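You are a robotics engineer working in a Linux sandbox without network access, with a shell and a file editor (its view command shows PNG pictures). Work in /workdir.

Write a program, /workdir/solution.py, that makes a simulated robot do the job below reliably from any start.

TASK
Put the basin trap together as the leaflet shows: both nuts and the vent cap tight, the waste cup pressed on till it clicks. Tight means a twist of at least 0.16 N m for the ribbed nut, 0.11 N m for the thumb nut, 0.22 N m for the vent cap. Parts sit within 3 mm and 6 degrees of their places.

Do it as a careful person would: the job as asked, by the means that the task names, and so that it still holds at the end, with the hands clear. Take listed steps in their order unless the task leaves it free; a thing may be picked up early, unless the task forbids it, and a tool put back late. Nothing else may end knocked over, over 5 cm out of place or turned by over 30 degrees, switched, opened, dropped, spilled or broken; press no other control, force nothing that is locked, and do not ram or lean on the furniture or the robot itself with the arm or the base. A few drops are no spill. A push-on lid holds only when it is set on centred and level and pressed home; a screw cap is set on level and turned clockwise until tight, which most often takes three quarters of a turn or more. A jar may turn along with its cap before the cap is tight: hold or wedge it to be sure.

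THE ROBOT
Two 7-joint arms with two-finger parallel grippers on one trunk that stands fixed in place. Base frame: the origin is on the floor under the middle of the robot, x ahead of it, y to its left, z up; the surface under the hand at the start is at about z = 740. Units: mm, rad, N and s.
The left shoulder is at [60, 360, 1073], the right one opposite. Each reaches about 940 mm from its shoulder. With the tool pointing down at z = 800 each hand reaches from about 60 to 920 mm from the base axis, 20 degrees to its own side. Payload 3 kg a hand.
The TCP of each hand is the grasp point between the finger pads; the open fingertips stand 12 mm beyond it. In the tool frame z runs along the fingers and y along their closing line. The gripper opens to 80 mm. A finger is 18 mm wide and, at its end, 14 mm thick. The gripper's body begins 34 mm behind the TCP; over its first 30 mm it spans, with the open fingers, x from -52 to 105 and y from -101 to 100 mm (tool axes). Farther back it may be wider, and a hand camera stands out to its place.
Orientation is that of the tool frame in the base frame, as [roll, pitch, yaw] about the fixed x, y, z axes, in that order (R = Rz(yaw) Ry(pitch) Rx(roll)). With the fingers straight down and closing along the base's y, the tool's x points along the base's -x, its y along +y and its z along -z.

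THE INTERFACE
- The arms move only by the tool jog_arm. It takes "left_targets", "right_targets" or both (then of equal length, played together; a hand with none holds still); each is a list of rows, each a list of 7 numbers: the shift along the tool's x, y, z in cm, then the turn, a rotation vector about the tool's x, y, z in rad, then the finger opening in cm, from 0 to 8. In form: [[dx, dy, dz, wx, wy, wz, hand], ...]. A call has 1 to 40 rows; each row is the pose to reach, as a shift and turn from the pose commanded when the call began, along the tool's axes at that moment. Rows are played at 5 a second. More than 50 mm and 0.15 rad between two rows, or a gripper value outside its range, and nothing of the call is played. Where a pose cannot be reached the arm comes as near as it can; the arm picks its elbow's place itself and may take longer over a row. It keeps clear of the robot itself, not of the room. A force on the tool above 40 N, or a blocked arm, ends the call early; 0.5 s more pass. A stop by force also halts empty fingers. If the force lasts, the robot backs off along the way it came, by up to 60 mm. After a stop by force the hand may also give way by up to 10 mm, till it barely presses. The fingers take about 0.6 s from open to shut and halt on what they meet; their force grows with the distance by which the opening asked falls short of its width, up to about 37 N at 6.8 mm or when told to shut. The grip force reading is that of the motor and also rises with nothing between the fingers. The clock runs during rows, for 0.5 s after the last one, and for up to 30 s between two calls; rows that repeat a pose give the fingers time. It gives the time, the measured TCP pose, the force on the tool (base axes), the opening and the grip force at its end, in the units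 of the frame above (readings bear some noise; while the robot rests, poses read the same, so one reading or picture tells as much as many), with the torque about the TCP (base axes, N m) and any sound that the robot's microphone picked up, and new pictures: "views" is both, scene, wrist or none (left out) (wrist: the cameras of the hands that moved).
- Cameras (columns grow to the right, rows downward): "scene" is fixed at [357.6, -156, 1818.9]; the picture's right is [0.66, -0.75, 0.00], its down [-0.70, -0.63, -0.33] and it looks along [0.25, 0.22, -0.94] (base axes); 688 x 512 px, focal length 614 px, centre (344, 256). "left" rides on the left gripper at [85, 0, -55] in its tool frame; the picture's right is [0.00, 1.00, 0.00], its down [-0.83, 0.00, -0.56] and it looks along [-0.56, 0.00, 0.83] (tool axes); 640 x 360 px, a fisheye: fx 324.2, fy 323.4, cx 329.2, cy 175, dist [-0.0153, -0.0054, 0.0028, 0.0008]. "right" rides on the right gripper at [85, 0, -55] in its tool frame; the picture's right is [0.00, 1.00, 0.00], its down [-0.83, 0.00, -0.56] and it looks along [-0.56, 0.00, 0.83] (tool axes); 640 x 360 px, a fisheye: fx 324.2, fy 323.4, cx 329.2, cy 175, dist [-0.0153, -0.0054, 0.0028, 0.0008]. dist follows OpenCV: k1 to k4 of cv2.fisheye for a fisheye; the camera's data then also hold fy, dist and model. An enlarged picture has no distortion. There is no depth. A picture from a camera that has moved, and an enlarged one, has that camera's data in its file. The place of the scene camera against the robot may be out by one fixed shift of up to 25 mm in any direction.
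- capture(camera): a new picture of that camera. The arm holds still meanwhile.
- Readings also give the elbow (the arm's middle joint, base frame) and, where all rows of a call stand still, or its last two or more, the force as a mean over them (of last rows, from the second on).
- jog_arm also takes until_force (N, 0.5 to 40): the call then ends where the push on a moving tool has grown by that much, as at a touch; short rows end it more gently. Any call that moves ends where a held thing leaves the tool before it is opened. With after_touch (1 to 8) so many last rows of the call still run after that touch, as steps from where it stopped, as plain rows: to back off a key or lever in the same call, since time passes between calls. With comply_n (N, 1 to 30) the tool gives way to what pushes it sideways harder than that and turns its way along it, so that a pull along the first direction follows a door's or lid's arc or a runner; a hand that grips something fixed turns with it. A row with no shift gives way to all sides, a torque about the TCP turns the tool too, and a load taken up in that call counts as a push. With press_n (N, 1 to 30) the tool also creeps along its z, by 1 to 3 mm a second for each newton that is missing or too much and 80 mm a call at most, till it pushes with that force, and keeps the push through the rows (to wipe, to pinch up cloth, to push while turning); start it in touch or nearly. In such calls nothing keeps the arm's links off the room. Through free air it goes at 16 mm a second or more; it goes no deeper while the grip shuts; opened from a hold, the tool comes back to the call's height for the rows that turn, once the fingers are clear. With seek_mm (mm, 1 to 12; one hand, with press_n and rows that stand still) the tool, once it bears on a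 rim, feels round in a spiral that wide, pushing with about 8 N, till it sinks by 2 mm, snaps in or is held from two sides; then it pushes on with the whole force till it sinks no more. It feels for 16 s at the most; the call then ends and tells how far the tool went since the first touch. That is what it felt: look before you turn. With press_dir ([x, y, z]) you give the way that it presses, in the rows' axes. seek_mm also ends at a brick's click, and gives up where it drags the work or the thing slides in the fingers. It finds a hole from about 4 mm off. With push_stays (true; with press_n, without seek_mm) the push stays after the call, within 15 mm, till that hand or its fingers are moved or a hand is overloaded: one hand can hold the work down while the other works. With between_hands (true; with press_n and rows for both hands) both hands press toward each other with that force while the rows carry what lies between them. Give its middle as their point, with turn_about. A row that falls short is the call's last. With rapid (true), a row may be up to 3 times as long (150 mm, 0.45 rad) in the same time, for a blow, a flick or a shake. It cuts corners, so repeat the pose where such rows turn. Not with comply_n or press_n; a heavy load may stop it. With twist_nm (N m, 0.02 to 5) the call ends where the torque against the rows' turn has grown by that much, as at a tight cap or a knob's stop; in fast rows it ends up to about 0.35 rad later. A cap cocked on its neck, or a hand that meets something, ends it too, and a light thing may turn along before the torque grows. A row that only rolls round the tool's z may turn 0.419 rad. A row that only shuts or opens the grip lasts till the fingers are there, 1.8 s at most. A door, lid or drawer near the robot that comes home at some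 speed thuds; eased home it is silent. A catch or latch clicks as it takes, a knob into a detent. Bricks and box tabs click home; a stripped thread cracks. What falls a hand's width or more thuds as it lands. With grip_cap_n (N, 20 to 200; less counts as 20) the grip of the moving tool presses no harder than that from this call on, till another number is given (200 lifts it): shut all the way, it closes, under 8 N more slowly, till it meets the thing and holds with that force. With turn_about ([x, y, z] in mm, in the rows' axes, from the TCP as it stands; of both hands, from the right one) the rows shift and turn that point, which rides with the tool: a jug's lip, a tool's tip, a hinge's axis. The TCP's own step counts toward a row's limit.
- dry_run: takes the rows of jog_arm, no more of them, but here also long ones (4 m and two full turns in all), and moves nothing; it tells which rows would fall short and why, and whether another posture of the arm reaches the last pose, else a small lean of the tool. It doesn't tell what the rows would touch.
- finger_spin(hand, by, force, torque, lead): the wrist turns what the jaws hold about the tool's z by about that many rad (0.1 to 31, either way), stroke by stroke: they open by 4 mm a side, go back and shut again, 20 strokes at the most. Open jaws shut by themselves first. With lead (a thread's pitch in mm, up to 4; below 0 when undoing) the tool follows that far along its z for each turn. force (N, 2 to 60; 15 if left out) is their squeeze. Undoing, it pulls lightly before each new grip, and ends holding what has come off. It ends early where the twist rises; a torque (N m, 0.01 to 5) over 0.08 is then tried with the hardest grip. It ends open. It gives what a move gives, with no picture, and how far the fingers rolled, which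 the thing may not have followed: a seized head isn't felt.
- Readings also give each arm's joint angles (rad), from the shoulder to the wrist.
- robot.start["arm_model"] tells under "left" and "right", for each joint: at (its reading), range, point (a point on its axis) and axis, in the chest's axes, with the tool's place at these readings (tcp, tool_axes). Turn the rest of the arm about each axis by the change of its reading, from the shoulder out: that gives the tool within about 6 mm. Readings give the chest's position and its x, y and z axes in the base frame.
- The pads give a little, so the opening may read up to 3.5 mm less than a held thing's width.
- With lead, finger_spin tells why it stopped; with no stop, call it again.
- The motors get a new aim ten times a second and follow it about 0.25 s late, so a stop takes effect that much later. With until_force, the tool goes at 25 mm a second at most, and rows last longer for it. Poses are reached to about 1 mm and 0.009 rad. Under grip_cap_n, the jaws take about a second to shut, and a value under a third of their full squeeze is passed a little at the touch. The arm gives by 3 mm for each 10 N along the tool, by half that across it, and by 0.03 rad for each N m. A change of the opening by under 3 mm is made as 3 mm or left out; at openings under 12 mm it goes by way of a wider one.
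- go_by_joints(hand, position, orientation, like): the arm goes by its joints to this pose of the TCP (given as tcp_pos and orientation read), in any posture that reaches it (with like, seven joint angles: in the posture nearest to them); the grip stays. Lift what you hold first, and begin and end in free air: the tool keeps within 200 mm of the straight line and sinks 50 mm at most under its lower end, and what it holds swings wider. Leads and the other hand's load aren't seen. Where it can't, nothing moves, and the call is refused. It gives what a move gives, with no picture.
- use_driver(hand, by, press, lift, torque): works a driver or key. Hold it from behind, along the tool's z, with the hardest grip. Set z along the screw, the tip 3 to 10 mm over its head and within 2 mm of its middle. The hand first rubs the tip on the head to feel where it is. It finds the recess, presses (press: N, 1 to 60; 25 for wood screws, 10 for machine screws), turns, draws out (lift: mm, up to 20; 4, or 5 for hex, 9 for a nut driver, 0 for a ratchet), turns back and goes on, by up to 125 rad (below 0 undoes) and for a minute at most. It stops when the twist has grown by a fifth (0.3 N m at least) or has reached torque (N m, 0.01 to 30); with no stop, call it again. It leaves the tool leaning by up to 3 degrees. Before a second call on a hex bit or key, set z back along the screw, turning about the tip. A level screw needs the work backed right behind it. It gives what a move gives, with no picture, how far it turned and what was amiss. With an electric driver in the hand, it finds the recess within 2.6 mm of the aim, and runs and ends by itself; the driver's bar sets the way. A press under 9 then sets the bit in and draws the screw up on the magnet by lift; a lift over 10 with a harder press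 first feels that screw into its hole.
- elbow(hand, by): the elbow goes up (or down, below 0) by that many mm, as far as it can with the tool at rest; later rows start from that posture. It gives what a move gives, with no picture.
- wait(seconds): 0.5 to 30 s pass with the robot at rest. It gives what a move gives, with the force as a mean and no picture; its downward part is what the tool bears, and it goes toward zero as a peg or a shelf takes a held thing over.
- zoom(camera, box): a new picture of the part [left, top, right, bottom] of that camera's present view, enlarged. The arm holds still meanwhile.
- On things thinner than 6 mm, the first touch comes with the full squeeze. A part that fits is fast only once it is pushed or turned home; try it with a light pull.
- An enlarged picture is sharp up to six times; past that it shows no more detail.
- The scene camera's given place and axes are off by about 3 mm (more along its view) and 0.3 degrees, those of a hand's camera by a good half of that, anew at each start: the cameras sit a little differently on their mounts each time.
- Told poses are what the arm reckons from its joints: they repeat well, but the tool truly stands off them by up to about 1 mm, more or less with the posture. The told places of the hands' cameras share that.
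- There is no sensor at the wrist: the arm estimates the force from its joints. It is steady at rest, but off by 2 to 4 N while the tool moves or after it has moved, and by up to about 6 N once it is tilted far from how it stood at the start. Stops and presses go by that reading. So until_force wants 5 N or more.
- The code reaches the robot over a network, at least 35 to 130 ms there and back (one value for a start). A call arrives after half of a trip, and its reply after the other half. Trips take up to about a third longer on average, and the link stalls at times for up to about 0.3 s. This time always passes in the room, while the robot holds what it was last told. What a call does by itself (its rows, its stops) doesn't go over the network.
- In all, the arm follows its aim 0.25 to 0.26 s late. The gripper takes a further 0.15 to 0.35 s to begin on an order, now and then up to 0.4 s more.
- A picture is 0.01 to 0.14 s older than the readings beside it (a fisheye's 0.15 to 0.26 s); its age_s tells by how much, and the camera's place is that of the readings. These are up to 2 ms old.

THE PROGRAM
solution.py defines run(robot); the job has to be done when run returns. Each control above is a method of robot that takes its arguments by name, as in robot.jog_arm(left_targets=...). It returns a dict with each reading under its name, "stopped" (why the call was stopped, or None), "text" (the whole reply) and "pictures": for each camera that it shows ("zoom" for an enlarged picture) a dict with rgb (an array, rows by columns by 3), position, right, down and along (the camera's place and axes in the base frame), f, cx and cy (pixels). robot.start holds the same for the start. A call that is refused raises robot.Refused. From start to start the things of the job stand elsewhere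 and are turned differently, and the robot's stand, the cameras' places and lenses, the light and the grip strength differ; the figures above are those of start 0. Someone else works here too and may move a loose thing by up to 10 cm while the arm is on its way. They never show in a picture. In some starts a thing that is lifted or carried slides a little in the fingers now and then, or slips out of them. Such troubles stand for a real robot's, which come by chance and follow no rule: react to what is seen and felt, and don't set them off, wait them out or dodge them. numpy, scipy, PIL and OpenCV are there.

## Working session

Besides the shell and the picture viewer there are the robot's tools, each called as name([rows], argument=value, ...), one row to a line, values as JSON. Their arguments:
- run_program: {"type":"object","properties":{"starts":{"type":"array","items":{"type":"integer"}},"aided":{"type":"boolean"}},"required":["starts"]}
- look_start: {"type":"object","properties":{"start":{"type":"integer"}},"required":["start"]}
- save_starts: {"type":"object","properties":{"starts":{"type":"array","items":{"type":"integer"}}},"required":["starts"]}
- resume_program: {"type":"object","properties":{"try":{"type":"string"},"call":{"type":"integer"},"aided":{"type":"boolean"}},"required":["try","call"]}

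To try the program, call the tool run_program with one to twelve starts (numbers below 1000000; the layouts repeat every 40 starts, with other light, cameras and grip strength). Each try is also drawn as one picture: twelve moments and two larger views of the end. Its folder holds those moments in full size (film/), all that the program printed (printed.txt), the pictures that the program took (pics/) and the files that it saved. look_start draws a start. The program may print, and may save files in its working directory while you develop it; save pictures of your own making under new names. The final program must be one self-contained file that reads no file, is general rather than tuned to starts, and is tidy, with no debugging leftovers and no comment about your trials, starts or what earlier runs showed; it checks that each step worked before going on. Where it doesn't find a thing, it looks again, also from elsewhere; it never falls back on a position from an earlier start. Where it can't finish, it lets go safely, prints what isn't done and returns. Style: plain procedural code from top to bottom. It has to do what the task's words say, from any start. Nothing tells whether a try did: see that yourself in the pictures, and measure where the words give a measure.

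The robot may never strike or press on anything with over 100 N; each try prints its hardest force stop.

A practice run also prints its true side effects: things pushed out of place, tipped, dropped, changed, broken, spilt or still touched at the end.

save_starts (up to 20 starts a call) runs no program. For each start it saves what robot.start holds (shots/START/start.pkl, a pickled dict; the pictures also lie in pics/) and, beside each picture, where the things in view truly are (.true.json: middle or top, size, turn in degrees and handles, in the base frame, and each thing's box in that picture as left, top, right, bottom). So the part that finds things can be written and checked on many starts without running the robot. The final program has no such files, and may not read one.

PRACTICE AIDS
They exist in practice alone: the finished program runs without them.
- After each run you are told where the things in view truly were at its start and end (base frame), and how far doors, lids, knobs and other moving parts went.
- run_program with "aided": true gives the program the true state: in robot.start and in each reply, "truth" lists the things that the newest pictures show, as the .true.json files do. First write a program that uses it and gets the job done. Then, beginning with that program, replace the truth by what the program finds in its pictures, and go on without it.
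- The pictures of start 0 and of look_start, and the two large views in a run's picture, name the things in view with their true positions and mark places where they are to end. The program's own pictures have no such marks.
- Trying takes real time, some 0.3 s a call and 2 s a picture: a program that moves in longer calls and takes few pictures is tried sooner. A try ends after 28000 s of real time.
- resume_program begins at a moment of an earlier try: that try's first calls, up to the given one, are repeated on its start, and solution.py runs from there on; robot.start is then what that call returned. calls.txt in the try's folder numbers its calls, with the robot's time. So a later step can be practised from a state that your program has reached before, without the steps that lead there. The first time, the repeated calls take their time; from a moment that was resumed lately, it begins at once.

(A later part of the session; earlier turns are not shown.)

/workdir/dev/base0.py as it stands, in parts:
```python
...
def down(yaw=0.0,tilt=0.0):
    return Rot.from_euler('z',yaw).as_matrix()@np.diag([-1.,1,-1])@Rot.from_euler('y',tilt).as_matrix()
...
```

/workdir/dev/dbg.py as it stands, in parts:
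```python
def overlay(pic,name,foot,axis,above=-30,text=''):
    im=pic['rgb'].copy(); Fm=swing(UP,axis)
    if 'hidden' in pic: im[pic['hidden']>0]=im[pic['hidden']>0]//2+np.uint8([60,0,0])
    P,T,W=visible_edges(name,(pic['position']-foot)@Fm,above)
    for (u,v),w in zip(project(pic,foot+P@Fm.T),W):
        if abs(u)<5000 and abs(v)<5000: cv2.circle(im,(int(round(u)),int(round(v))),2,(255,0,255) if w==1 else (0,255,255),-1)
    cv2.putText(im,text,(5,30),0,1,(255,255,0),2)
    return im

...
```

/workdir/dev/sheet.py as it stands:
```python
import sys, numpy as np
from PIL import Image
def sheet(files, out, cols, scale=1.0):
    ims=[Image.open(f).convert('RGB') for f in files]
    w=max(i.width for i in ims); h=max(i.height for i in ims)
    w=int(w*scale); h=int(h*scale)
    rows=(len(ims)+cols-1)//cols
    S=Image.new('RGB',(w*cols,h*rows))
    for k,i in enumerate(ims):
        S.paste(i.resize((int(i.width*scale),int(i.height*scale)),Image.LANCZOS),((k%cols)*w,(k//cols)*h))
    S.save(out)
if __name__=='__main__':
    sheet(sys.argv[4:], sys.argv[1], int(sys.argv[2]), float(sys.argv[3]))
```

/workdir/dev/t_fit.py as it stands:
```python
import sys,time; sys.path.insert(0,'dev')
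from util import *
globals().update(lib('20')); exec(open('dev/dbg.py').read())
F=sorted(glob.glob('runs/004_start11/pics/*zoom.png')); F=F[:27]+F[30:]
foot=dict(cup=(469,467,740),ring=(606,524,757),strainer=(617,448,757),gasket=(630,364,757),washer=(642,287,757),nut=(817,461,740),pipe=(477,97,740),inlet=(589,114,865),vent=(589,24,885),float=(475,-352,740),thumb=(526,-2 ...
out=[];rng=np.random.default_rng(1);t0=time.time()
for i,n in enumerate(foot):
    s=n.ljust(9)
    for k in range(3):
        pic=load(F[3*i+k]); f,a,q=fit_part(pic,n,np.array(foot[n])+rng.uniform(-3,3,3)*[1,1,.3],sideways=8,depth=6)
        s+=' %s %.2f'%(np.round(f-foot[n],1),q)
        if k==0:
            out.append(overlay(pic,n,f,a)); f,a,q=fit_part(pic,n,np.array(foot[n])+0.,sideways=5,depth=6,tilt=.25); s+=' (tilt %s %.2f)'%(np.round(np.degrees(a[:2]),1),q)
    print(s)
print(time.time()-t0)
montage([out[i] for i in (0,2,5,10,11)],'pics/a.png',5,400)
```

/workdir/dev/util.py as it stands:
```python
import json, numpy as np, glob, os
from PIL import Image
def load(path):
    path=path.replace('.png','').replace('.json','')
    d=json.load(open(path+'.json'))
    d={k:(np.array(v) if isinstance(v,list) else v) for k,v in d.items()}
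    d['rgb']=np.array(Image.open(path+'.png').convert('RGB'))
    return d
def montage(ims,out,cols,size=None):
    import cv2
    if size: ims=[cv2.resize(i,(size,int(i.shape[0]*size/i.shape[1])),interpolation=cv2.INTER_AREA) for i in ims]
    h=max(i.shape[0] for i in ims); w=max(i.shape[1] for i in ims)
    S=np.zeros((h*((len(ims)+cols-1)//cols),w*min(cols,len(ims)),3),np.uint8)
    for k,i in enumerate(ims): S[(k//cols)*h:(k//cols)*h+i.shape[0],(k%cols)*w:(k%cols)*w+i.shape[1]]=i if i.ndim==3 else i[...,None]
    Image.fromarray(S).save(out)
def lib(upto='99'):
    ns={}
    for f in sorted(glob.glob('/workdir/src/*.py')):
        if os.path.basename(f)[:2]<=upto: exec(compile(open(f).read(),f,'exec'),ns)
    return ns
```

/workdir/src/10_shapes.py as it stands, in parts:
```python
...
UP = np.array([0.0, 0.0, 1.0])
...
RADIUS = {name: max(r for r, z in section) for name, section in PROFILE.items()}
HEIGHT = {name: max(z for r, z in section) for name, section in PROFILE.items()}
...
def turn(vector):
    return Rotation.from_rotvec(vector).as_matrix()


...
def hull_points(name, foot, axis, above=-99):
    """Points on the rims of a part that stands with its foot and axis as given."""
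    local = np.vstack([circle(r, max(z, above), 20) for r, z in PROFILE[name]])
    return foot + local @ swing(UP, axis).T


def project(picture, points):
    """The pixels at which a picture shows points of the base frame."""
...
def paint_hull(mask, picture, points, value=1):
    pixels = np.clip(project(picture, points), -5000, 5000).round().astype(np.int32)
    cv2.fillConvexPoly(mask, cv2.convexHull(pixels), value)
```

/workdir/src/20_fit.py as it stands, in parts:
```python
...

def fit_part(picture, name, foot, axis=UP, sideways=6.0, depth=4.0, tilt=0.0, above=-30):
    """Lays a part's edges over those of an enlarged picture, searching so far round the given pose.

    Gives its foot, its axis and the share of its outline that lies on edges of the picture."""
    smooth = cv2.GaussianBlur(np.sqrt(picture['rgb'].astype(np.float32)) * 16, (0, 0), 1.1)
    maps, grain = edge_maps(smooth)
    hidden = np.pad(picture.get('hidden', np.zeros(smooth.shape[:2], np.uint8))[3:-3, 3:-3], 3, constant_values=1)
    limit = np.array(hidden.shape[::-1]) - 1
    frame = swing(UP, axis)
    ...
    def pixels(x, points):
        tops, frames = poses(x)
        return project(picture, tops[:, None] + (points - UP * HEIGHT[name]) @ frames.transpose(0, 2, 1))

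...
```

View /workdir/pics/a.png

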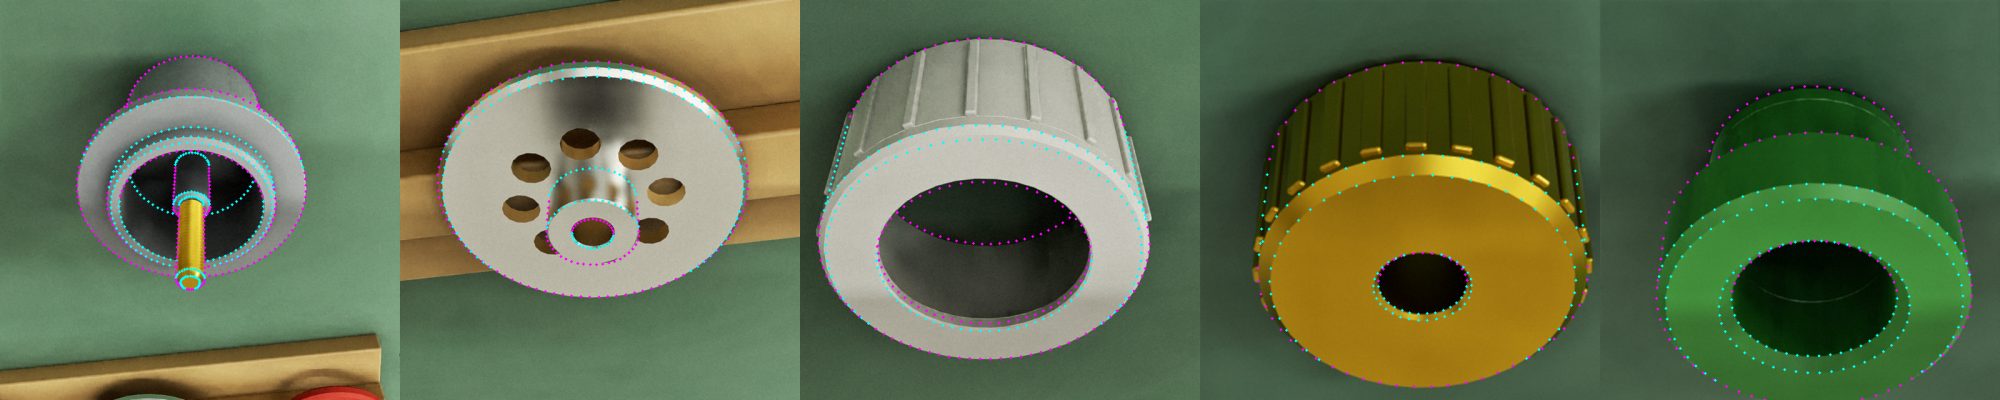

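```bash
cd /workdir
sed -i "s/'nut': \[(22, 0).*/'nut': [(22, 0), (25.9, 0), (25.9, 23.8), (24.7, 25), (16.75, 25), (16.75, 23.2), (22, 23.2)],/" src/10_shapes.py
cat > src/30_motion.py <<'EOF'
# ---------------------------------------------------------------- moving and looking

ARMS = {'left': {}, 'right': {}}


class Trouble(Exception):
    """A step did not go as it should."""


def note(reply):
    """Keeps the readings of a reply."""
    for hand, arm in ARMS.items():
        if hand + '_tcp_pos' in reply:
            arm['at'] = np.array(reply[hand + '_tcp_pos'], float)
            arm['axes'] = Rotation.from_euler('xyz', reply[hand + '_orientation']).as_matrix()
            arm['width'] = reply[hand + '_width']
            arm['force'] = np.array(reply[hand + '_ft_force'], float)
            arm['joints'] = np.array(reply[hand + '_joint angles'], float)
    return reply


def read_start(robot):
    note(robot.start)
    for hand, arm in ARMS.items():
        lens = {key: value for key, value in robot.start['pictures'][hand].items() if key != 'rgb'}
        for key in ('right', 'down', 'along'):
            lens[key] = lens[key] @ arm['axes']
        lens['position'] = (lens['position'] - arm['at']) @ arm['axes']
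        arm.update(lens=lens, lens_shift=np.zeros(3), opening=80.0, holds=None)


def tool_axes(yaw, lean=0.0):
    """Fingers down. At yaw 0 the camera is on the robot's side; a lean above 0 swings the fingertips away from it."""
    return turn(UP * yaw) @ np.diag([-1.0, 1.0, -1.0]) @ turn([0, -lean, 0])


def move(robot, hand, at=None, axes=None, opening=None, step=30.0, rest=0, **options):
    """Moves the tool in a straight line by so many mm a row, then rests for some rows."""
    arm = ARMS[hand]
    at = arm['at'] if at is None else at
    axes = arm['axes'] if axes is None else axes
    if opening is not None:
        arm['opening'] = float(np.clip(opening, 0, 80))
    while True:
        way = np.r_[(at - arm['at']) @ arm['axes'] / 10, Rotation.from_matrix(arm['axes'].T @ axes).as_rotvec()]
        count = int(max(np.linalg.norm(way[:3]) * 10 / step, np.linalg.norm(way[3:]) / 0.14)) + 1
        shares = [min(k / count, 1) for k in range(1, count + rest + 1)][:40]
        rows = [[*map(float, way * share), arm['opening'] / 10] for share in shares]
        reply = note(robot.jog_arm(**{hand + '_targets': rows}, **options))
        if reply['stopped'] or count + rest <= 40:
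            return reply


def hand_camera(hand):
    """The data of a hand's camera where it is now."""
    arm = ARMS[hand]
    camera = dict(arm['lens'], position=arm['at'] + arm['axes'] @ (arm['lens']['position'] + arm['lens_shift']))
    for key in ('right', 'down', 'along'):
        camera[key] = arm['axes'] @ camera[key]
    return camera


def box_corners(x, y, z):
    return np.array([(a, b, c) for a in x for b in y for c in z], float)


def close_up(robot, hand, points, margin):
    """An enlarged picture of these points with so many mm round them; what the fingers cover is marked as hidden."""
    arm, camera = ARMS[hand], hand_camera(hand)
    pixels = project(camera, points)
    border = margin * camera['f'] / np.linalg.norm(points.mean(0) - camera['position'])
    low, high = np.maximum(pixels.min(0) - border, 0), np.minimum(pixels.max(0) + border, [640, 360])
    if (high - low).min() < 12:
        raise Trouble('the place is out of view')
    picture = dict(robot.zoom(camera=hand, box=[int(v) for v in (*low, *high)])['pictures']['zoom'])
    picture['position'] = picture['position'] + arm['axes'] @ arm['lens_shift']
    picture['hidden'] = np.zeros(picture['rgb'].shape[:2], np.uint8)
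    gap = arm['width'] / 2
    pad = box_corners((-10.5, 10.5), (gap - 1.5, gap + 16), (-12, 12.5))
    shank = np.vstack([box_corners((-11, 11), (gap + 5, gap + 17), [-10]), box_corners((-12, 12), (gap + 14, gap + 29), [-36])])
    for side in (-1, 1):
        for corners in (pad, shank):
            paint_hull(picture['hidden'], picture, arm['at'] + (corners * [1, side, 1]) @ arm['axes'].T)
    return picture


EOF
cat >> dev/dbg.py <<'EOF'

import pickle as _pk
_fit=fit_part; _n=[0]
def fit_part(picture,name,foot,axis=UP,**k):
    f,a,q=_fit(picture,name,foot,axis,**k); _n[0]+=1
    cv2.imwrite('fit_%03d_%s.jpg'%(_n[0],name),overlay(picture,name,f,a,k.get('above',-30),'%d %s %.2f'%(_n[0],name,q))[...,::-1])
    p=dict(picture); p['rgb']=cv2.imencode('.png',p['rgb'])[1]
    if 'hidden' in p: p['hidden']=cv2.imencode('.png',p['hidden'])[1]
    _pk.dump(dict(pic=p,name=name,foot=foot,axis=axis,k=k,out=(f,a,q),arms={h:{x:A.get(x) for x in('at','axes','width','holds','lens_shift')} for h,A in ARMS.items()}),open('fit_%03d_%s.pkl'%(_n[0],name),'wb'))
    print('   fit',_n[0],name,np.round(f,2),'d',np.round(f-foot,1),'tilt',np.round(np.degrees(a[:2]),1),'%.2f'%q)
    return f,a,q
np.set_printoptions(suppress=True,linewidth=200)
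EOF
cat > dev/exp.py <<'EOF'
NAMES={'inlet pipe':'pipe','blue washer':'washer','red ring':'ring','valve seat':'seat','valve float':'float','black gasket':'gasket','strainer':'strainer','drain cover':'cover','ribbed nut':'nut','vent cap':'cap','waste cup':'cup','thumb nut':'thumb'}
P11=dict(cup=(469,467,740),ring=(606,524,757),strainer=(617,448,757),gasket=(630,364,757),washer=(642,287,757),nut=(817,461,740),pipe=(477,97,740),inlet=(589,114,865),vent=(589,24,885),float=(475,-352,740),thumb=(526,-230,740),seat=(586,-154,740),cover=(420,-106,740),cap=(538,-76,740))
P11={k:np.array(v,float) for k,v in P11.items()}
def say(tag,h,r):
    A=ARMS[h]; extra=[l for l in r['text'].split('\n') if not l.startswith(('left_','right_','chest','time_s','left joints','right joints'))]
    print(tag,'t',r.get('time_s'),A['at'],'w',A['width'],'g',r.get(h+'_grip_force'),'F',A['force'],'T',r.get(h+'_ft_torque'),r['stopped'],extra)
def side(robot,p,half=60):
    sc=SC[0]; u,v=project(sc,np.array(p,float)); robot.zoom(camera='scene',box=[int(u-half),int(v-half*.75),int(u+half),int(v+half*.75)])
SC=[]
def begin(robot):
    if 'left' not in robot.start.get('pictures',{}) or 'right' not in robot.start['pictures']:
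        r=robot.wait(seconds=0.5); r['pictures']={c:robot.capture(camera=c)['pictures'][c] for c in('left','right','scene')}; robot.start.update(r)
    read_start(robot); SC.append(robot.start['pictures']['scene'])
def over(robot,h,p,R,z=1030):
    A=ARMS[h]; move(robot,h,np.r_[A['at'][:2],z]); move(robot,h,np.r_[p[:2],z],R); return move(robot,h,p,R,step=20,rest=3)
def look(robot,h,n,f,ax=UP,above=-30,**k):
    pic=close_up(robot,h,hull_points(n,f,ax,above),k.get('sideways',6)+2)
    return fit_part(pic,n,f,ax,above=above,**k)
def pick(robot,h,n,yaw,tip,width,squeeze=0,z=1030,**k):
    A=ARMS[h]; R=tool_axes(yaw); A['opening']=80
    over(robot,h,P11[n]+UP*(HEIGHT[n]+30),R,z)
    f,a,q=look(robot,h,n,P11[n]); f[2]=P11[n][2]
    move(robot,h,f+UP*(HEIGHT[n]+20),R,opening=min(80,width+16))
    say('down',h,move(robot,h,f+UP*(12+tip),R,step=8,rest=3))
    say('shut',h,move(robot,h,opening=squeeze,rest=4,**k))
    g=(f-A['at'])@A['axes']; print('expected in hand',np.round(g,2))
    say('lift',h,move(robot,h,A['at']+UP*40,step=10,rest=3))
    return held(robot,h,n,g)
def held(robot,h,n,g):
    A=ARMS[h]; f,a,q=look(robot,h,n,A['at']+A['axes']@g,sideways=4,depth=4,tilt=.15)
    g=(f-A['at'])@A['axes']; print('in hand',np.round(g,2),np.round(np.degrees(a@A['axes'])[:2],1)); return g
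EOF
cat > dev/mk.sh <<'EOF'
#!/bin/bash
# experiment build: lib up to 30 + debug + stdin
cd /workdir; cat src/10*.py src/20*.py src/30*.py dev/dbg.py dev/exp.py - > solution.py; python3 -m py_compile solution.py
EOF
chmod +x dev/mk.sh; dev/mk.sh <<'EOF'
def run(robot):
    begin(robot); h='left'; A=ARMS[h]
    move(robot,'right',np.array([450,-400,1050.]))
    I=P11['inlet']; obs=[]
    say('a',h,move(robot,h,I+UP*45,tool_axes(0)))
    for i in range(3): say('w',h,note(robot.wait(seconds=0.5)))
    for yaw in (1.2,-0.3,-1.8):
        say('b',h,move(robot,h,I+UP*45,tool_axes(yaw),rest=3)); print(Rotation.from_matrix(A['axes'].T@tool_axes(yaw)).as_rotvec())
        obs.append((A['axes'],look(robot,h,'inlet',I)[0]))
    M=np.vstack([np.c_[np.eye(2),-R[:2,:2]] for R,f in obs]); b=np.concatenate([f[:2] for R,f in obs]); x=np.linalg.lstsq(M,b)[0]
    print('cal',x,M@x-b); A['lens_shift']=np.r_[x[2:],np.mean([f[2] for R,f in obs])-865]; I=np.r_[x[:2],865]; print(A['lens_shift'])
    g=pick(robot,h,'pipe',0,62,32)
    R=tool_axes(0)
    say('hover',h,over(robot,h,I+UP*12-R@g,R)); g=held(robot,h,'pipe',g)
    say('hover',h,move(robot,h,I+UP*3-R@g,R,step=4,rest=3)); side(robot,I+UP*20)
    say('in',h,move(robot,h,I-UP*50-R@g,R,step=2,until_force=8)); print('foot',A['at']+A['axes']@g-I)
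    say('w',h,note(robot.wait(seconds=0.5))); side(robot,I+UP*20)
    say('open',h,move(robot,h,opening=60,rest=3))
    f=A['at']+A['axes']@g
    move(robot,h,A['at']+UP*50,rest=3,opening=80); Pp,a,q=look(robot,h,'pipe',f,above=60,tilt=.03); top=Pp+a*85; print('pipe top',top-I)
    g=pick(robot,h,'washer',np.radians(-81),0.5,41,squeeze=39.5)
    side(robot,A['at'])
    say('tight',h,move(robot,h,opening=35,rest=5)); held(robot,h,'washer',g)
    say('tight',h,move(robot,h,opening=30,rest=5)); held(robot,h,'washer',g); side(robot,A['at'])
EOF
```

```text
(no output)
```

run_program(starts=[11], aided=true)

```text
start 11: the program ran to its end; ended at 74 s after 47 calls; force stops 0; side effects: none; picture: runs/005_start11/film.png
truly, at the start (base frame, mm): inlet pipe middle [477.0, 97.0, 782.0], turned 162.0 degrees; blue washer middle [642.0, 287.0, 761.0], turned -81.0 degrees; red ring middle [606.0, 524.0, 759.0], turned -81.0 degrees; valve seat middle [586.0, -154.0, 752.0], turned -58.0 degrees; valve float middle [475.0, -352.0, 756.0], turned -26.0 degrees; black gasket middle [630.0, 364.0, 760.0], turned -81.0 degrees; strainer middle [617.0, 448.0, 762.0], turned -81.0 degrees; drain cover middle [420.0, -106.0, 751.0], turned -7.0 degrees; ribbed nut middle [817.0, 461.0, 753.0], turned 84.0 degrees; vent cap middle [538.0, -76.0, 761.0], turned -173.0 degrees; waste cup middle [469.0, 467.0, 774.0], turned -5.0 degrees; thumb nut middle [526.0, -230.0, 746.0], turned 77.0 degrees; ribbed board middle [624.0, 404.0, 748.0], turned -81.0 degrees; leaflet middle [837.0, -59.0, 873.0], turned -92.0 degrees
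truly, at the end (base frame, mm): inlet pipe middle [590.0, 116.0, 877.0], turned 162.0 degrees; blue washer middle [643.0, 280.0, 761.0], turned -103.0 degrees; red ring middle [606.0, 524.0, 759.0], turned -81.0 degrees; valve seat middle [586.0, -154.0, 752.0], turned -58.0 degrees; valve float middle [475.0, -352.0, 756.0], turned -26.0 degrees; black gasket middle [631.0, 364.0, 760.0], turned -81.0 degrees; strainer middle [618.0, 448.0, 762.0], turned -81.0 degrees; drain cover middle [420.0, -106.0, 751.0], turned -7.0 degrees; ribbed nut middle [817.0, 461.0, 753.0], turned 84.0 degrees; vent cap middle [538.0, -76.0, 761.0], turned -173.0 degrees; waste cup middle [469.0, 467.0, 774.0], turned -5.0 degrees; thumb nut middle [526.0, -230.0, 746.0], turned 77.0 degrees; ribbed board middle [625.0, 404.0, 748.0], turned -81.0 degrees; leaflet middle [837.0, -59.0, 873.0], turned -92.0 degrees
476.63  96.06 739.55] d [-0.4 -0.9 -0.4] tilt [0. 0.] 0.99
down t 31.1 [476.9  96.2 814. ] w 48.1 g 0.1 F [-0.1  0.9  0.3] T [0.18, 0.38, 0.17] None []
shut t 33.1 [476.9  96.2 814.1] w 31.2 g 43.2 F [0.1 1.1 0.3] T [0.15, 0.4, 0.17] None []
expected in hand [ 0.12 -0.11 74.1 ]
lift t 35.4 [476.1  95.9 854.1] w 31.2 g 42.8 F [-0.4  0.8 -1.8] T [-0.24, -0.04, 0.07] None []
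   fit 5 pipe [476.15  95.85 779.26] d [ 0.3  0.1 -0.7] tilt [-0.1 -0.2] 0.99
in hand [-0.2  -0.02 74.84] [ 0.2 -0.2]
hover t 41.0 [589.1 113.9 952.6] w 31.2 g 42.7 F [ 0.7  0.6 -0.7] T [-0.1, 0.17, 0.24] None []
   fit 6 pipe [589.43 113.61 877.94] d [-0.  -0.3  0.2] tilt [-0.4 -0.2] 0.97
in hand [-0.18 -0.32 74.66] [ 0.3 -0.1]
hover t 43.1 [589.4 115.2 942.1] w 31.2 g 42.8 F [ 0.7  1.8 -0.7] T [-0.14, 0.18, 0.17] None []
in t 47.8 [589.4 115.1 909.2] w 31.2 g 42.4 F [ 0.1  0.4 -1.3] T [0.04, 0.0, 0.15] stopped in row 20 (left hand): the force on the tool changed by as much as was asked; the commanded pose now lies on the row's line, as far along as the tool got ["stopped in row 20 (left hand): the force on the tool changed by as much as was asked; the commanded pose now lies on the row's line, as far along as the tool got"]
foot [  0.39773278   0.64654414 -30.45812146]
w t 48.9 [589.5 115.1 909.2] w 31.2 g 43.5 F [ 0.   0.4 -1.1] T [0.05, -0.02, 0.14] None []
open t 50.7 [589.5 115.1 909.2] w 60.3 g 0.0 F [ 0.2  0.4 -0.9] T [0.03, 0.01, 0.14] None []
   fit 7 pipe [589.33 114.67 834.42] d [-0.6 -0.2 -0.1] tilt [0.  0.1] 0.93
pipe top [ 0.06747203  0.51570107 54.41685814]
   fit 8 washer [642.01 285.78 756.31] d [ 0.  -1.2 -0.7] tilt [0. 0.] 0.99
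down t 63.4 [641.8 285.5 769.8] w 56.9 g 0.0 F [0.  0.3 0.1] T [-0.1, 0.18, 0.07] None []
shut t 66.4 [641.8 285.5 769.9] w 39.3 g 0.9 F [0.1 0.3 0.2] T [-0.1, 0.19, 0.08] None []
expected in hand [ 0.19  0.18 12.9 ]
lift t 68.5 [642.5 285.6 809.6] w 39.3 g 0.0 F [ 0.4  0.8 -1.4] T [0.18, 0.1, 0.01] None []
   fit 9 washer [638.15 289.17 800.45] d [-4.6  3.3  3.8] tilt [11.4  1.5] 0.15
in hand [ 4.17 -3.79  9.14] [-0.1 11.8]
tight t 71.1 [642.5 285.6 809.6] w 35.4 g 0.1 F [ 0.4  0.9 -1.4] T [0.16, 0.11, 0.03] None []
   fit 10 washer [642.11 285.51 798.08] d [ 4.  -3.7 -2.4] tilt [-3.9  9.8] 0.14
in hand [-0.08 -0.47 11.52] [10.5 -2. ]
tight t 73.5 [642.5 285.6 809.6] w 30.4 g 0.0 F [ 0.5  0.9 -1.3] T [0.16, 0.12, 0.01] None []
   fit 11 washer [642.05 285.6  797.4 ] d [ 3.9 -3.6 -3.1] tilt [-0.9  8.2] 0.16
in hand [ 0.02 -0.51 12.2 ] [8.5 0.7]
```

```bash
cd /workdir; R=runs/005_start11; head -16 $R/printed.txt; ls $R $R/pics | grep -v json | tr '\n' ' '; tail -22 $R/calls.txt | tr '\n' ';'; python3 dev/sheet.py pics/a.png 4 0.6 $(ls $R/pics/*zoom.png | tail -6 | head -3) $R/film/10*
```

```text
a t 5.1 [588.7 113.8 910.5] w 80.1 g 0.1 F [0.2 0.7 0.5] T [0.04, 0.04, 0.03] None []
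w t 6.1 [588.5 114.1 909.8] w 80.1 g 0.0 F [ 0.8  1.1 -0.1] T [0.02, 0.16, 0.1] None []
w t 7.2 [588.6 114.1 909.9] w 80.1 g 0.0 F [ 0.8  1.2 -0.3] T [0.02, 0.15, 0.1] None []
w t 8.2 [588.6 114.1 909.9] w 80.1 g 0.0 F [ 0.8  1.1 -0.3] T [0.02, 0.15, 0.1] None []
b t 11.2 [588.9 113.9 910. ] w 80.1 g 0.1 F [ 0.6 -0.4 -0.4] T [0.03, 0.13, 0.2] None []
[-0.00059325 -0.00199982  0.00059325]
   fit 1 inlet [590.09 113.81 864.12] d [ 1.1 -0.2 -0.9] tilt [0. 0.] 0.93
b t 15.2 [589.1 113.4 910.1] w 80.1 g 0.0 F [ 0.9  1.6 -1.6] T [-0.22, 0.08, 0.01] None []
[-0.00059265  0.00000042  0.00140735]
   fit 2 inlet [589.09 113.36 863.98] d [ 0.1 -0.6 -1. ] tilt [0. 0.] 0.90
b t 19.1 [589.  114.3 909.9] w 80.1 g 0.1 F [-0.4  0.5 -1.6] T [-0.2, -0.01, 0.06] None []
[ 0.00258783 -0.00400312  0.00240216]
   fit 3 inlet [588.42 114.61 864.2 ] d [-0.6  0.6 -0.8] tilt [0. 0.] 0.85
cal [589.33151993 114.25524239  -0.08304223   0.91936788] [ 0.07281194  0.03393717 -0.11188169  0.03626331  0.03906975 -0.07020048]
[-0.08304223  0.91936788 -0.90396536]
   fit 4 pipe [476.63  96.06 739.55] d [-0.4 -0.9 -0.4] tilt [0. 0.] 0.99
runs/005_start11: calls.txt film film.png fit_001_inlet.jpg fit_001_inlet.pkl fit_002_inlet.jpg fit_002_inlet.pkl fit_003_inlet.jpg fit_003_inlet.pkl fit_004_pipe.jpg fit_004_pipe.pkl fit_005_pipe.jpg fit_005_pipe.pkl fit_006_pipe.jpg fit_006_pipe.pkl fit_007_pipe.jpg fit_007_pipe.pkl fit_008_washer.jpg fit_008_washer.pkl fit_009_washer.jpg fit_009_washer.pkl fit_010_washer.jpg fit_010_washer.pkl fit_011_washer.jpg fit_011_washer.pkl pics printed.txt solution.py  runs/005_start11/pics: 000_left.png 000_right.png 000_scene.png 009_zoom.png 011_zoom.png 014_zoom.png 019_zoom.png 025_zoom.png 030_zoom.png 033_zoom.png 037_zoom.png 040_zoom.png 045_zoom.png 052_zoom.png 053_zoom.png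 055_zoom.png 057_zoom.png 058_zoom.png 26 43.2 s zoom;27 47.8 s jog_arm;28 48.9 s wait;29 48.9 s zoom;30 50.7 s jog_arm;31 52.2 s jog_arm;32 52.2 s zoom;33 53.8 s jog_arm;34 56.5 s jog_arm;35 60.0 s jog_arm;36 60.1 s zoom;37 61.9 s jog_arm;38 63.4 s jog_arm;39 66.4 s jog_arm;40 68.5 s jog_arm;41 68.5 s zoom;42 69.0 s zoom;43 71.1 s jog_arm;44 71.2 s zoom;45 73.5 s jog_arm;46 73.5 s zoom;47 73.9 s zoom;
```

View /workdir/pics/a.png

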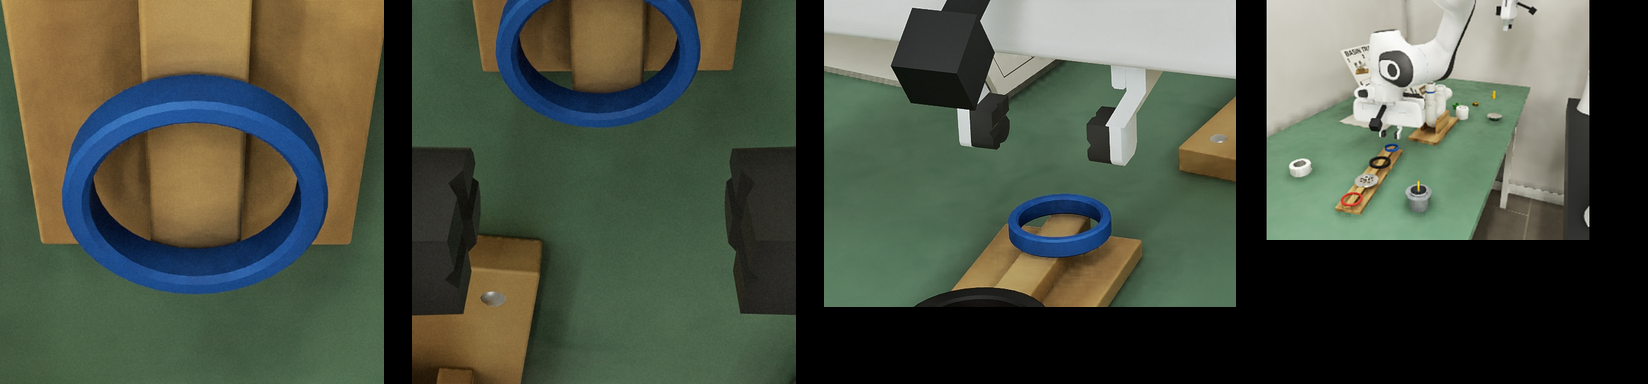

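```bash
cd /workdir
dev/mk.sh <<'EOF'
def run(robot):
    begin(robot); h='left'; A=ARMS[h]; A['lens_shift']=np.array([-0.08,0.92,-0.9])
    R=tool_axes(0.43-np.pi/2+.0)
    p=np.array([520,380,775.]); A['opening']=40
    over(robot,h,p,R,880)
    say('table',h,move(robot,h,p-UP*30,R,step=1,until_force=6)); side(robot,A['at']); robot.zoom(camera=h,box=[200,230,330,360])
    R=tool_axes(np.radians(-81)); f=np.array([642,285.8,757]); A['opening']=54
    over(robot,h,f+UP*12.5,R,880)
    for o in (44,41,38,35,32,0):
        say('shut %d'%o,h,move(robot,h,opening=o,rest=5))
        if o in(41,38,32,0): close_up(robot,h,hull_points('washer',f,UP),10)
        if o in(41,): side(robot,f)
    say('lift',h,move(robot,h,A['at']+UP*30,step=8,rest=3)); close_up(robot,h,hull_points('washer',f+UP*30,UP),10)
EOF
```

```text
(no output)
```

resume_program(try="005_start11", call=35, aided=true)

```text
start 11: the program ran to its end; ended at 93 s after 26 calls; force stops 0; side effects: trap washer is still touched; picture: runs/006_start11/film.png
truly, at the start (base frame, mm): inlet pipe middle [477.0, 97.0, 782.0], turned 162.0 degrees; blue washer middle [642.0, 287.0, 761.0], turned -81.0 degrees; red ring middle [606.0, 524.0, 759.0], turned -81.0 degrees; valve seat middle [586.0, -154.0, 752.0], turned -58.0 degrees; valve float middle [475.0, -352.0, 756.0], turned -26.0 degrees; black gasket middle [630.0, 364.0, 760.0], turned -81.0 degrees; strainer middle [617.0, 448.0, 762.0], turned -81.0 degrees; drain cover middle [420.0, -106.0, 751.0], turned -7.0 degrees; ribbed nut middle [817.0, 461.0, 753.0], turned 84.0 degrees; vent cap middle [538.0, -76.0, 761.0], turned -173.0 degrees; waste cup middle [469.0, 467.0, 774.0], turned -5.0 degrees; thumb nut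 middle [526.0, -230.0, 746.0], turned 77.0 degrees; ribbed board middle [624.0, 404.0, 748.0], turned -81.0 degrees; leaflet middle [837.0, -59.0, 873.0], turned -92.0 degrees
truly, at the end (base frame, mm): inlet pipe middle [590.0, 116.0, 877.0], turned 162.0 degrees; blue washer middle [641.0, 287.0, 791.0], turned -81.0 degrees; red ring middle [606.0, 524.0, 759.0], turned -81.0 degrees; valve seat middle [586.0, -154.0, 752.0], turned -58.0 degrees; valve float middle [475.0, -352.0, 756.0], turned -26.0 degrees; black gasket middle [630.0, 364.0, 760.0], turned -81.0 degrees; strainer middle [617.0, 448.0, 762.0], turned -81.0 degrees; drain cover middle [420.0, -106.0, 751.0], turned -7.0 degrees; ribbed nut middle [817.0, 461.0, 753.0], turned 84.0 degrees; vent cap middle [538.0, -76.0, 761.0], turned -173.0 degrees; waste cup middle [468.0, 469.0, 774.0], turned -5.0 degrees; thumb nut middle [526.0, -230.0, 746.0], turned 77.0 degrees; ribbed board middle [624.0, 404.0, 748.0], turned -81.0 degrees; leaflet middle [837.0, -59.0, 873.0], turned -92.0 degrees
table t 72.5 [520.3 380.1 752.3] w 40.0 g 0.1 F [-0.3  0.5  0.7] T [0.06, -0.09, 0.32] stopped in row 27 (left hand): the force on the tool changed by as much as was asked; the commanded pose now lies on the row's line, as far along as the tool got ["stopped in row 27 (left hand): the force on the tool changed by as much as was asked; the commanded pose now lies on the row's line, as far along as the tool got"]
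shut 44 t 80.4 [641.5 286.5 769.3] w 43.9 g 0.1 F [ 0.7  1.5 -1.3] T [-0.12, 0.25, 0.19] None []
shut 41 t 82.1 [641.5 286.5 769.3] w 41.1 g 0.9 F [ 0.8  1.2 -1.4] T [-0.08, 0.26, 0.21] None []
shut 38 t 84.4 [641.5 286.5 769.3] w 37.2 g 1.3 F [ 0.6  1.6 -1.4] T [-0.13, 0.24, 0.21] None []
shut 35 t 86.6 [641.5 286.5 769.3] w 34.6 g 0.7 F [ 0.5  1.5 -1.4] T [-0.11, 0.23, 0.21] None []
shut 32 t 88.7 [641.5 286.5 769.3] w 31.2 g 1.1 F [ 0.6  1.5 -1.3] T [-0.1, 0.22, 0.22] None []
shut 0 t 90.9 [641.5 286.5 769.3] w 18.2 g 43.2 F [ 0.5  1.4 -1.3] T [-0.09, 0.24, 0.21] None []
lift t 92.9 [641.5 285.8 799.5] w 18.2 g 43.0 F [ 0.7 -0.2 -0.6] T [0.08, 0.16, -0.06] None []
```

```bash
cd /workdir; R=runs/006_start11; python3 dev/sheet.py pics/a.png 4 0.65 $(ls $R/pics/*zoom.png | tail -8)
```

```text
(no output)
```

View /workdir/pics/a.png

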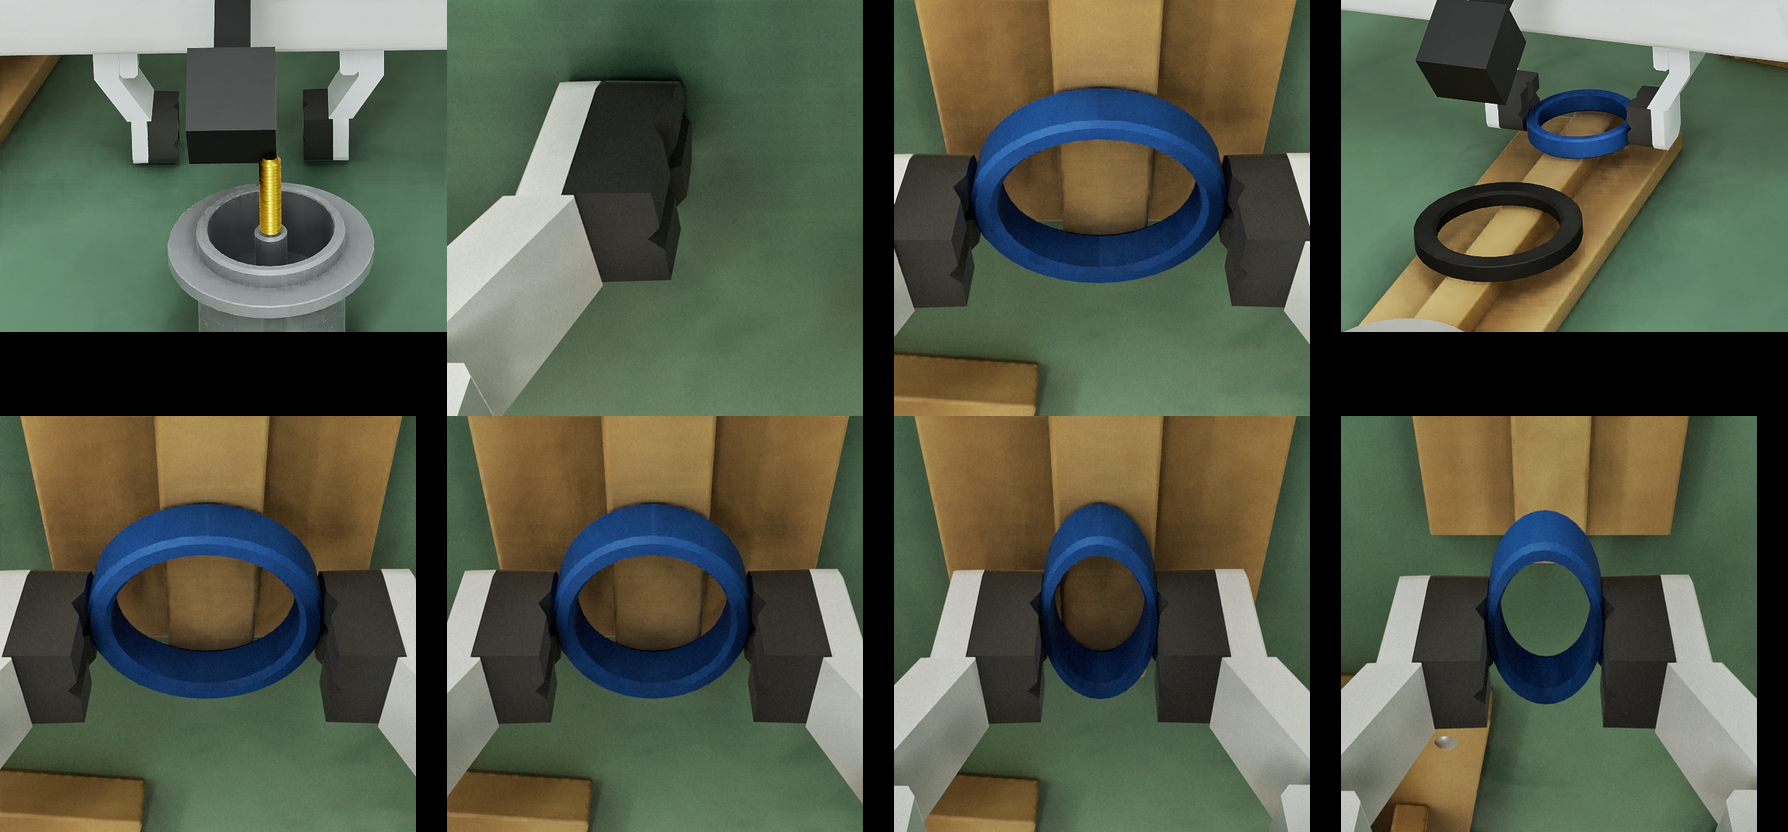

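```bash
cd /workdir
python3 - <<'EOF'
s=open('src/20_fit.py').read()
s=s.replace("tilt=0.0, above=-30):","tilt=0.0, above=-30, squash=np.eye(3)):")
s=s.replace("(points - UP * HEIGHT[name]) @ frames.transpose(0, 2, 1))","(points - UP * HEIGHT[name]) @ (frames.transpose(0, 2, 1) @ squash))")
open('src/20_fit.py','w').write(s)
s=open('dev/dbg.py').read()
s=s.replace("above=-30,text=''):","above=-30,text='',squash=np.eye(3)):").replace("foot+P@Fm.T)","foot+P@Fm.T@squash)").replace("(_n[0],name,q))[...,::-1]","(_n[0],name,q),k.get('squash',np.eye(3)))[...,::-1]")
open('dev/dbg.py','w').write(s)
s=open('dev/exp.py').read()
s=s.replace("sideways=4,depth=4,tilt=.15)","sideways=4,depth=4,tilt=.15,squash=np.eye(3)-np.outer(A['axes'][:,1],A['axes'][:,1])*(1-A['width']/2/RADIUS[n] if n in('washer','ring','gasket') else 0))")
s=s.replace("r['stopped'],extra)","[e[:150] if 'changed by as much' not in e else 'TOUCH' for e in extra])")
s+='''
def place(robot,h,n,g,T,R,gap=12,z=1030):
    A=ARMS[h]; over(robot,h,T+UP*gap-R@g,R,z); g=held(robot,h,n,g)
    say('hover',h,move(robot,h,T+UP*2-R@g,R,step=4,rest=3)); print('foot',np.round(A['at']+A['axes']@g-T,2)); return g
def sink(robot,h,g,T,R,d,force=6,step=1.5):
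    A=ARMS[h]; say('in',h,move(robot,h,T-UP*d-R@g,R,step=step,until_force=force)); print('foot',np.round(A['at']+A['axes']@g-T,2))
'''
open('dev/exp.py','w').write(s)
EOF
dev/mk.sh <<'EOF'
def run(robot):
    begin(robot); h='left'; A=ARMS[h]; A['lens_shift']=np.array([-0.08,0.92,-0.9])
    T=np.array([589.4,114.77,919.4]); R=tool_axes(0); V=P11['vent']
    g=pick(robot,h,'washer',np.radians(-81),-1.5,41,squeeze=34,z=850)
    g=place(robot,h,'washer',g,T,R,z=980)
    say('set',h,move(robot,h,T-UP*0.2-R@g,R,step=1,rest=2)); side(robot,T)
    say('open',h,move(robot,h,opening=44,rest=4)); side(robot,T)
    move(robot,h,T+UP*30,R,opening=35,rest=2)
    say('push',h,move(robot,h,T-UP*40,R,step=3,until_force=6)); side(robot,T-UP*30)
    move(robot,h,opening=60,rest=2)
    g=pick(robot,h,'nut',0,6,52,z=980)
    g=place(robot,h,'nut',g,T,R,z=980)
    sink(robot,h,g,T,R,75,step=2); side(robot,T-UP*30)
    r=note(robot.finger_spin(hand=h,by=20,force=25,torque=0.3,lead=2.5)); say('spin',h,r); print(r['text'][-300:],[k for k in r if not k.startswith(('left_','right_'))]); side(robot,T-UP*30)
    move(robot,h,T+UP*40,opening=80)
EOF
```

```text
(no output)
```

resume_program(try="005_start11", call=35, aided=true)

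```text
start 11: the program ran to its end; ended at 198 s after 45 calls; force stops 0; side effects: none; picture: runs/007_start11/film.png
truly, at the start (base frame, mm): inlet pipe middle [477.0, 97.0, 782.0], turned 162.0 degrees; blue washer middle [642.0, 287.0, 761.0], turned -81.0 degrees; red ring middle [606.0, 524.0, 759.0], turned -81.0 degrees; valve seat middle [586.0, -154.0, 752.0], turned -58.0 degrees; valve float middle [475.0, -352.0, 756.0], turned -26.0 degrees; black gasket middle [630.0, 364.0, 760.0], turned -81.0 degrees; strainer middle [617.0, 448.0, 762.0], turned -81.0 degrees; drain cover middle [420.0, -106.0, 751.0], turned -7.0 degrees; ribbed nut middle [817.0, 461.0, 753.0], turned 84.0 degrees; vent cap middle [538.0, -76.0, 761.0], turned -173.0 degrees; waste cup middle [469.0, 467.0, 774.0], turned -5.0 degrees; thumb nut middle [526.0, -230.0, 746.0], turned 77.0 degrees; ribbed board middle [624.0, 404.0, 748.0], turned -81.0 degrees; leaflet middle [837.0, -59.0, 873.0], turned -92.0 degrees
truly, at the end (base frame, mm): inlet pipe middle [590.0, 114.0, 877.0], turned 147.0 degrees; blue washer middle [642.0, 288.0, 761.0], turned -83.0 degrees; red ring middle [606.0, 524.0, 759.0], turned -81.0 degrees; valve seat middle [586.0, -154.0, 752.0], turned -58.0 degrees; valve float middle [475.0, -352.0, 756.0], turned -26.0 degrees; black gasket middle [630.0, 364.0, 760.0], turned -81.0 degrees; strainer middle [617.0, 448.0, 762.0], turned -81.0 degrees; drain cover middle [420.0, -106.0, 751.0], turned -7.0 degrees; ribbed nut middle [590.0, 115.0, 865.0], turned 12.0 degrees; vent cap middle [538.0, -76.0, 761.0], turned -173.0 degrees; waste cup middle [469.0, 467.0, 774.0], turned -5.0 degrees; thumb nut middle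 [526.0, -230.0, 746.0], turned 77.0 degrees; leaflet middle [837.0, -59.0, 873.0], turned -92.0 degrees; ribbed board middle [624.0, 404.0, 748.0], turned -81.0 degrees
   fit 1 washer [641.84 286.06 756.25] d [-0.2 -0.9 -0.8] tilt [0. 0.] 0.99
down t 68.3 [641.7 286.5 767.7] w 56.9 g 0.0 F [ 0.8  1.  -1. ] T [0.08, 0.14, 0.23] []
shut t 70.5 [641.7 286.5 767.8] w 34.3 g 1.9 F [ 0.9  1.1 -0.9] T [0.06, 0.14, 0.22] []
expected in hand [-0.5   0.03 10.8 ]
lift t 72.4 [641.5 286.3 807.4] w 34.1 g 0.0 F [ 0.  -0.3 -0.7] T [0.21, -0.07, 0.12] []
   fit 2 washer [647.07 283.83 792.65] d [ 5.4 -2.  -3.9] tilt [-7.1 11. ] 0.14
in hand [-3.37  5.06 14.75] [12.2 -5.1]
   fit 3 washer [585.54 108.53 935.69] d [-3.8 -6.   3.7] tilt [9.3 8.3] 0.38
in hand [ 0.44 -0.96 11.11] [-9.1  8.3]
hover t 81.7 [589.5 115.6 932.6] w 34.1 g 0.0 F [ 0.4 -0.1 -0.6] T [-0.02, 0.03, 0.14] []
foot [-0.36 -0.15  2.09]
set t 83.2 [590.4 115.9 930.1] w 34.1 g 0.1 F [ 1.1  1.  -0.3] T [-0.05, 0.09, 0.1] []
open t 85.2 [590.5 116.  930.1] w 43.9 g 0.1 F [ 1.   1.1 -0.3] T [-0.07, 0.06, 0.1] []
push t 91.8 [590.2 115.1 885.9] w 35.1 g 0.0 F [ 0.6  1.8 -0.7] T [-0.27, -0.01, 0.17] ['TOUCH']
   fit 4 nut [816.58 460.1  739.74] d [-0.4 -0.9 -0.3] tilt [0. 0.] 0.82
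down t 105.0 [816.5 460.4 757.1] w 68.1 g 0.1 F [-0.1  0.5 -0.5] T [-0.12, 0.08, 0.14] []
shut t 107.0 [816.5 460.4 757.2] w 51.7 g 43.0 F [-0.3  0.5 -0.4] T [-0.1, 0.05, 0.15] []
expected in hand [-0.07 -0.4  17.2 ]
lift t 109.1 [816.6 460.6 797. ] w 51.7 g 43.0 F [-0.2  1.4 -0.8] T [-0.12, 0.07, 0.11] []
   fit 5 nut [817.44 460.08 778.78] d [ 0.8 -0.2 -1. ] tilt [-0.7  0. ] 0.89
in hand [-0.81 -0.62 18.22] [0.6 0.3]
   fit 6 nut [589.41 115.25 931.33] d [ 0.2 -0.1 -0.2] tilt [-0.8  0.5] 0.80
in hand [-1.   -0.68 18.38] [0.7 0.3]
hover t 118.5 [589.  115.5 939.8] w 51.7 g 43.1 F [ 0.1  0.3 -0.3] T [0.06, -0.08, 0.13] []
foot [0.56 0.15 2.02]
in t 125.2 [589.2 115.4 885.6] w 51.5 g 42.9 F [0.7 0.3 0.2] T [-0.2, 0.33, 0.01] ['TOUCH']
foot [  0.89  -0.04 -52.17]
spin t 196.3 [589.7 115.4 886.9] w 66.0 g 0.1 F [ 0.7  0.8 -0.6] T [-0.06, 0.18, 0.08] ['fingers rolled: 20.001', 'strokes: 7']
 [0.12, -0.2, 0.01]
right_width: 80.1
right_grip_force: 0.0
right_joint angles: [0.124, -0.466, -0.216, 2.59, -0.115, 1.009, -0.01]
right_elbow: [-7.0, -385.9, 1392.1]
chest position: [0.0, 0.1, 1073.0]
chest axes: [[1.0, 0.0, 0.0], [0.0, 1.0, 0.0], [0.0, 0.0, 1.0]]
fingers rolled: 20.001
strokes: 7 ['stopped', 'text', 'time_s', 'chest position', 'chest axes', 'fingers rolled', 'strokes', 'truth', 'pictures']
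```

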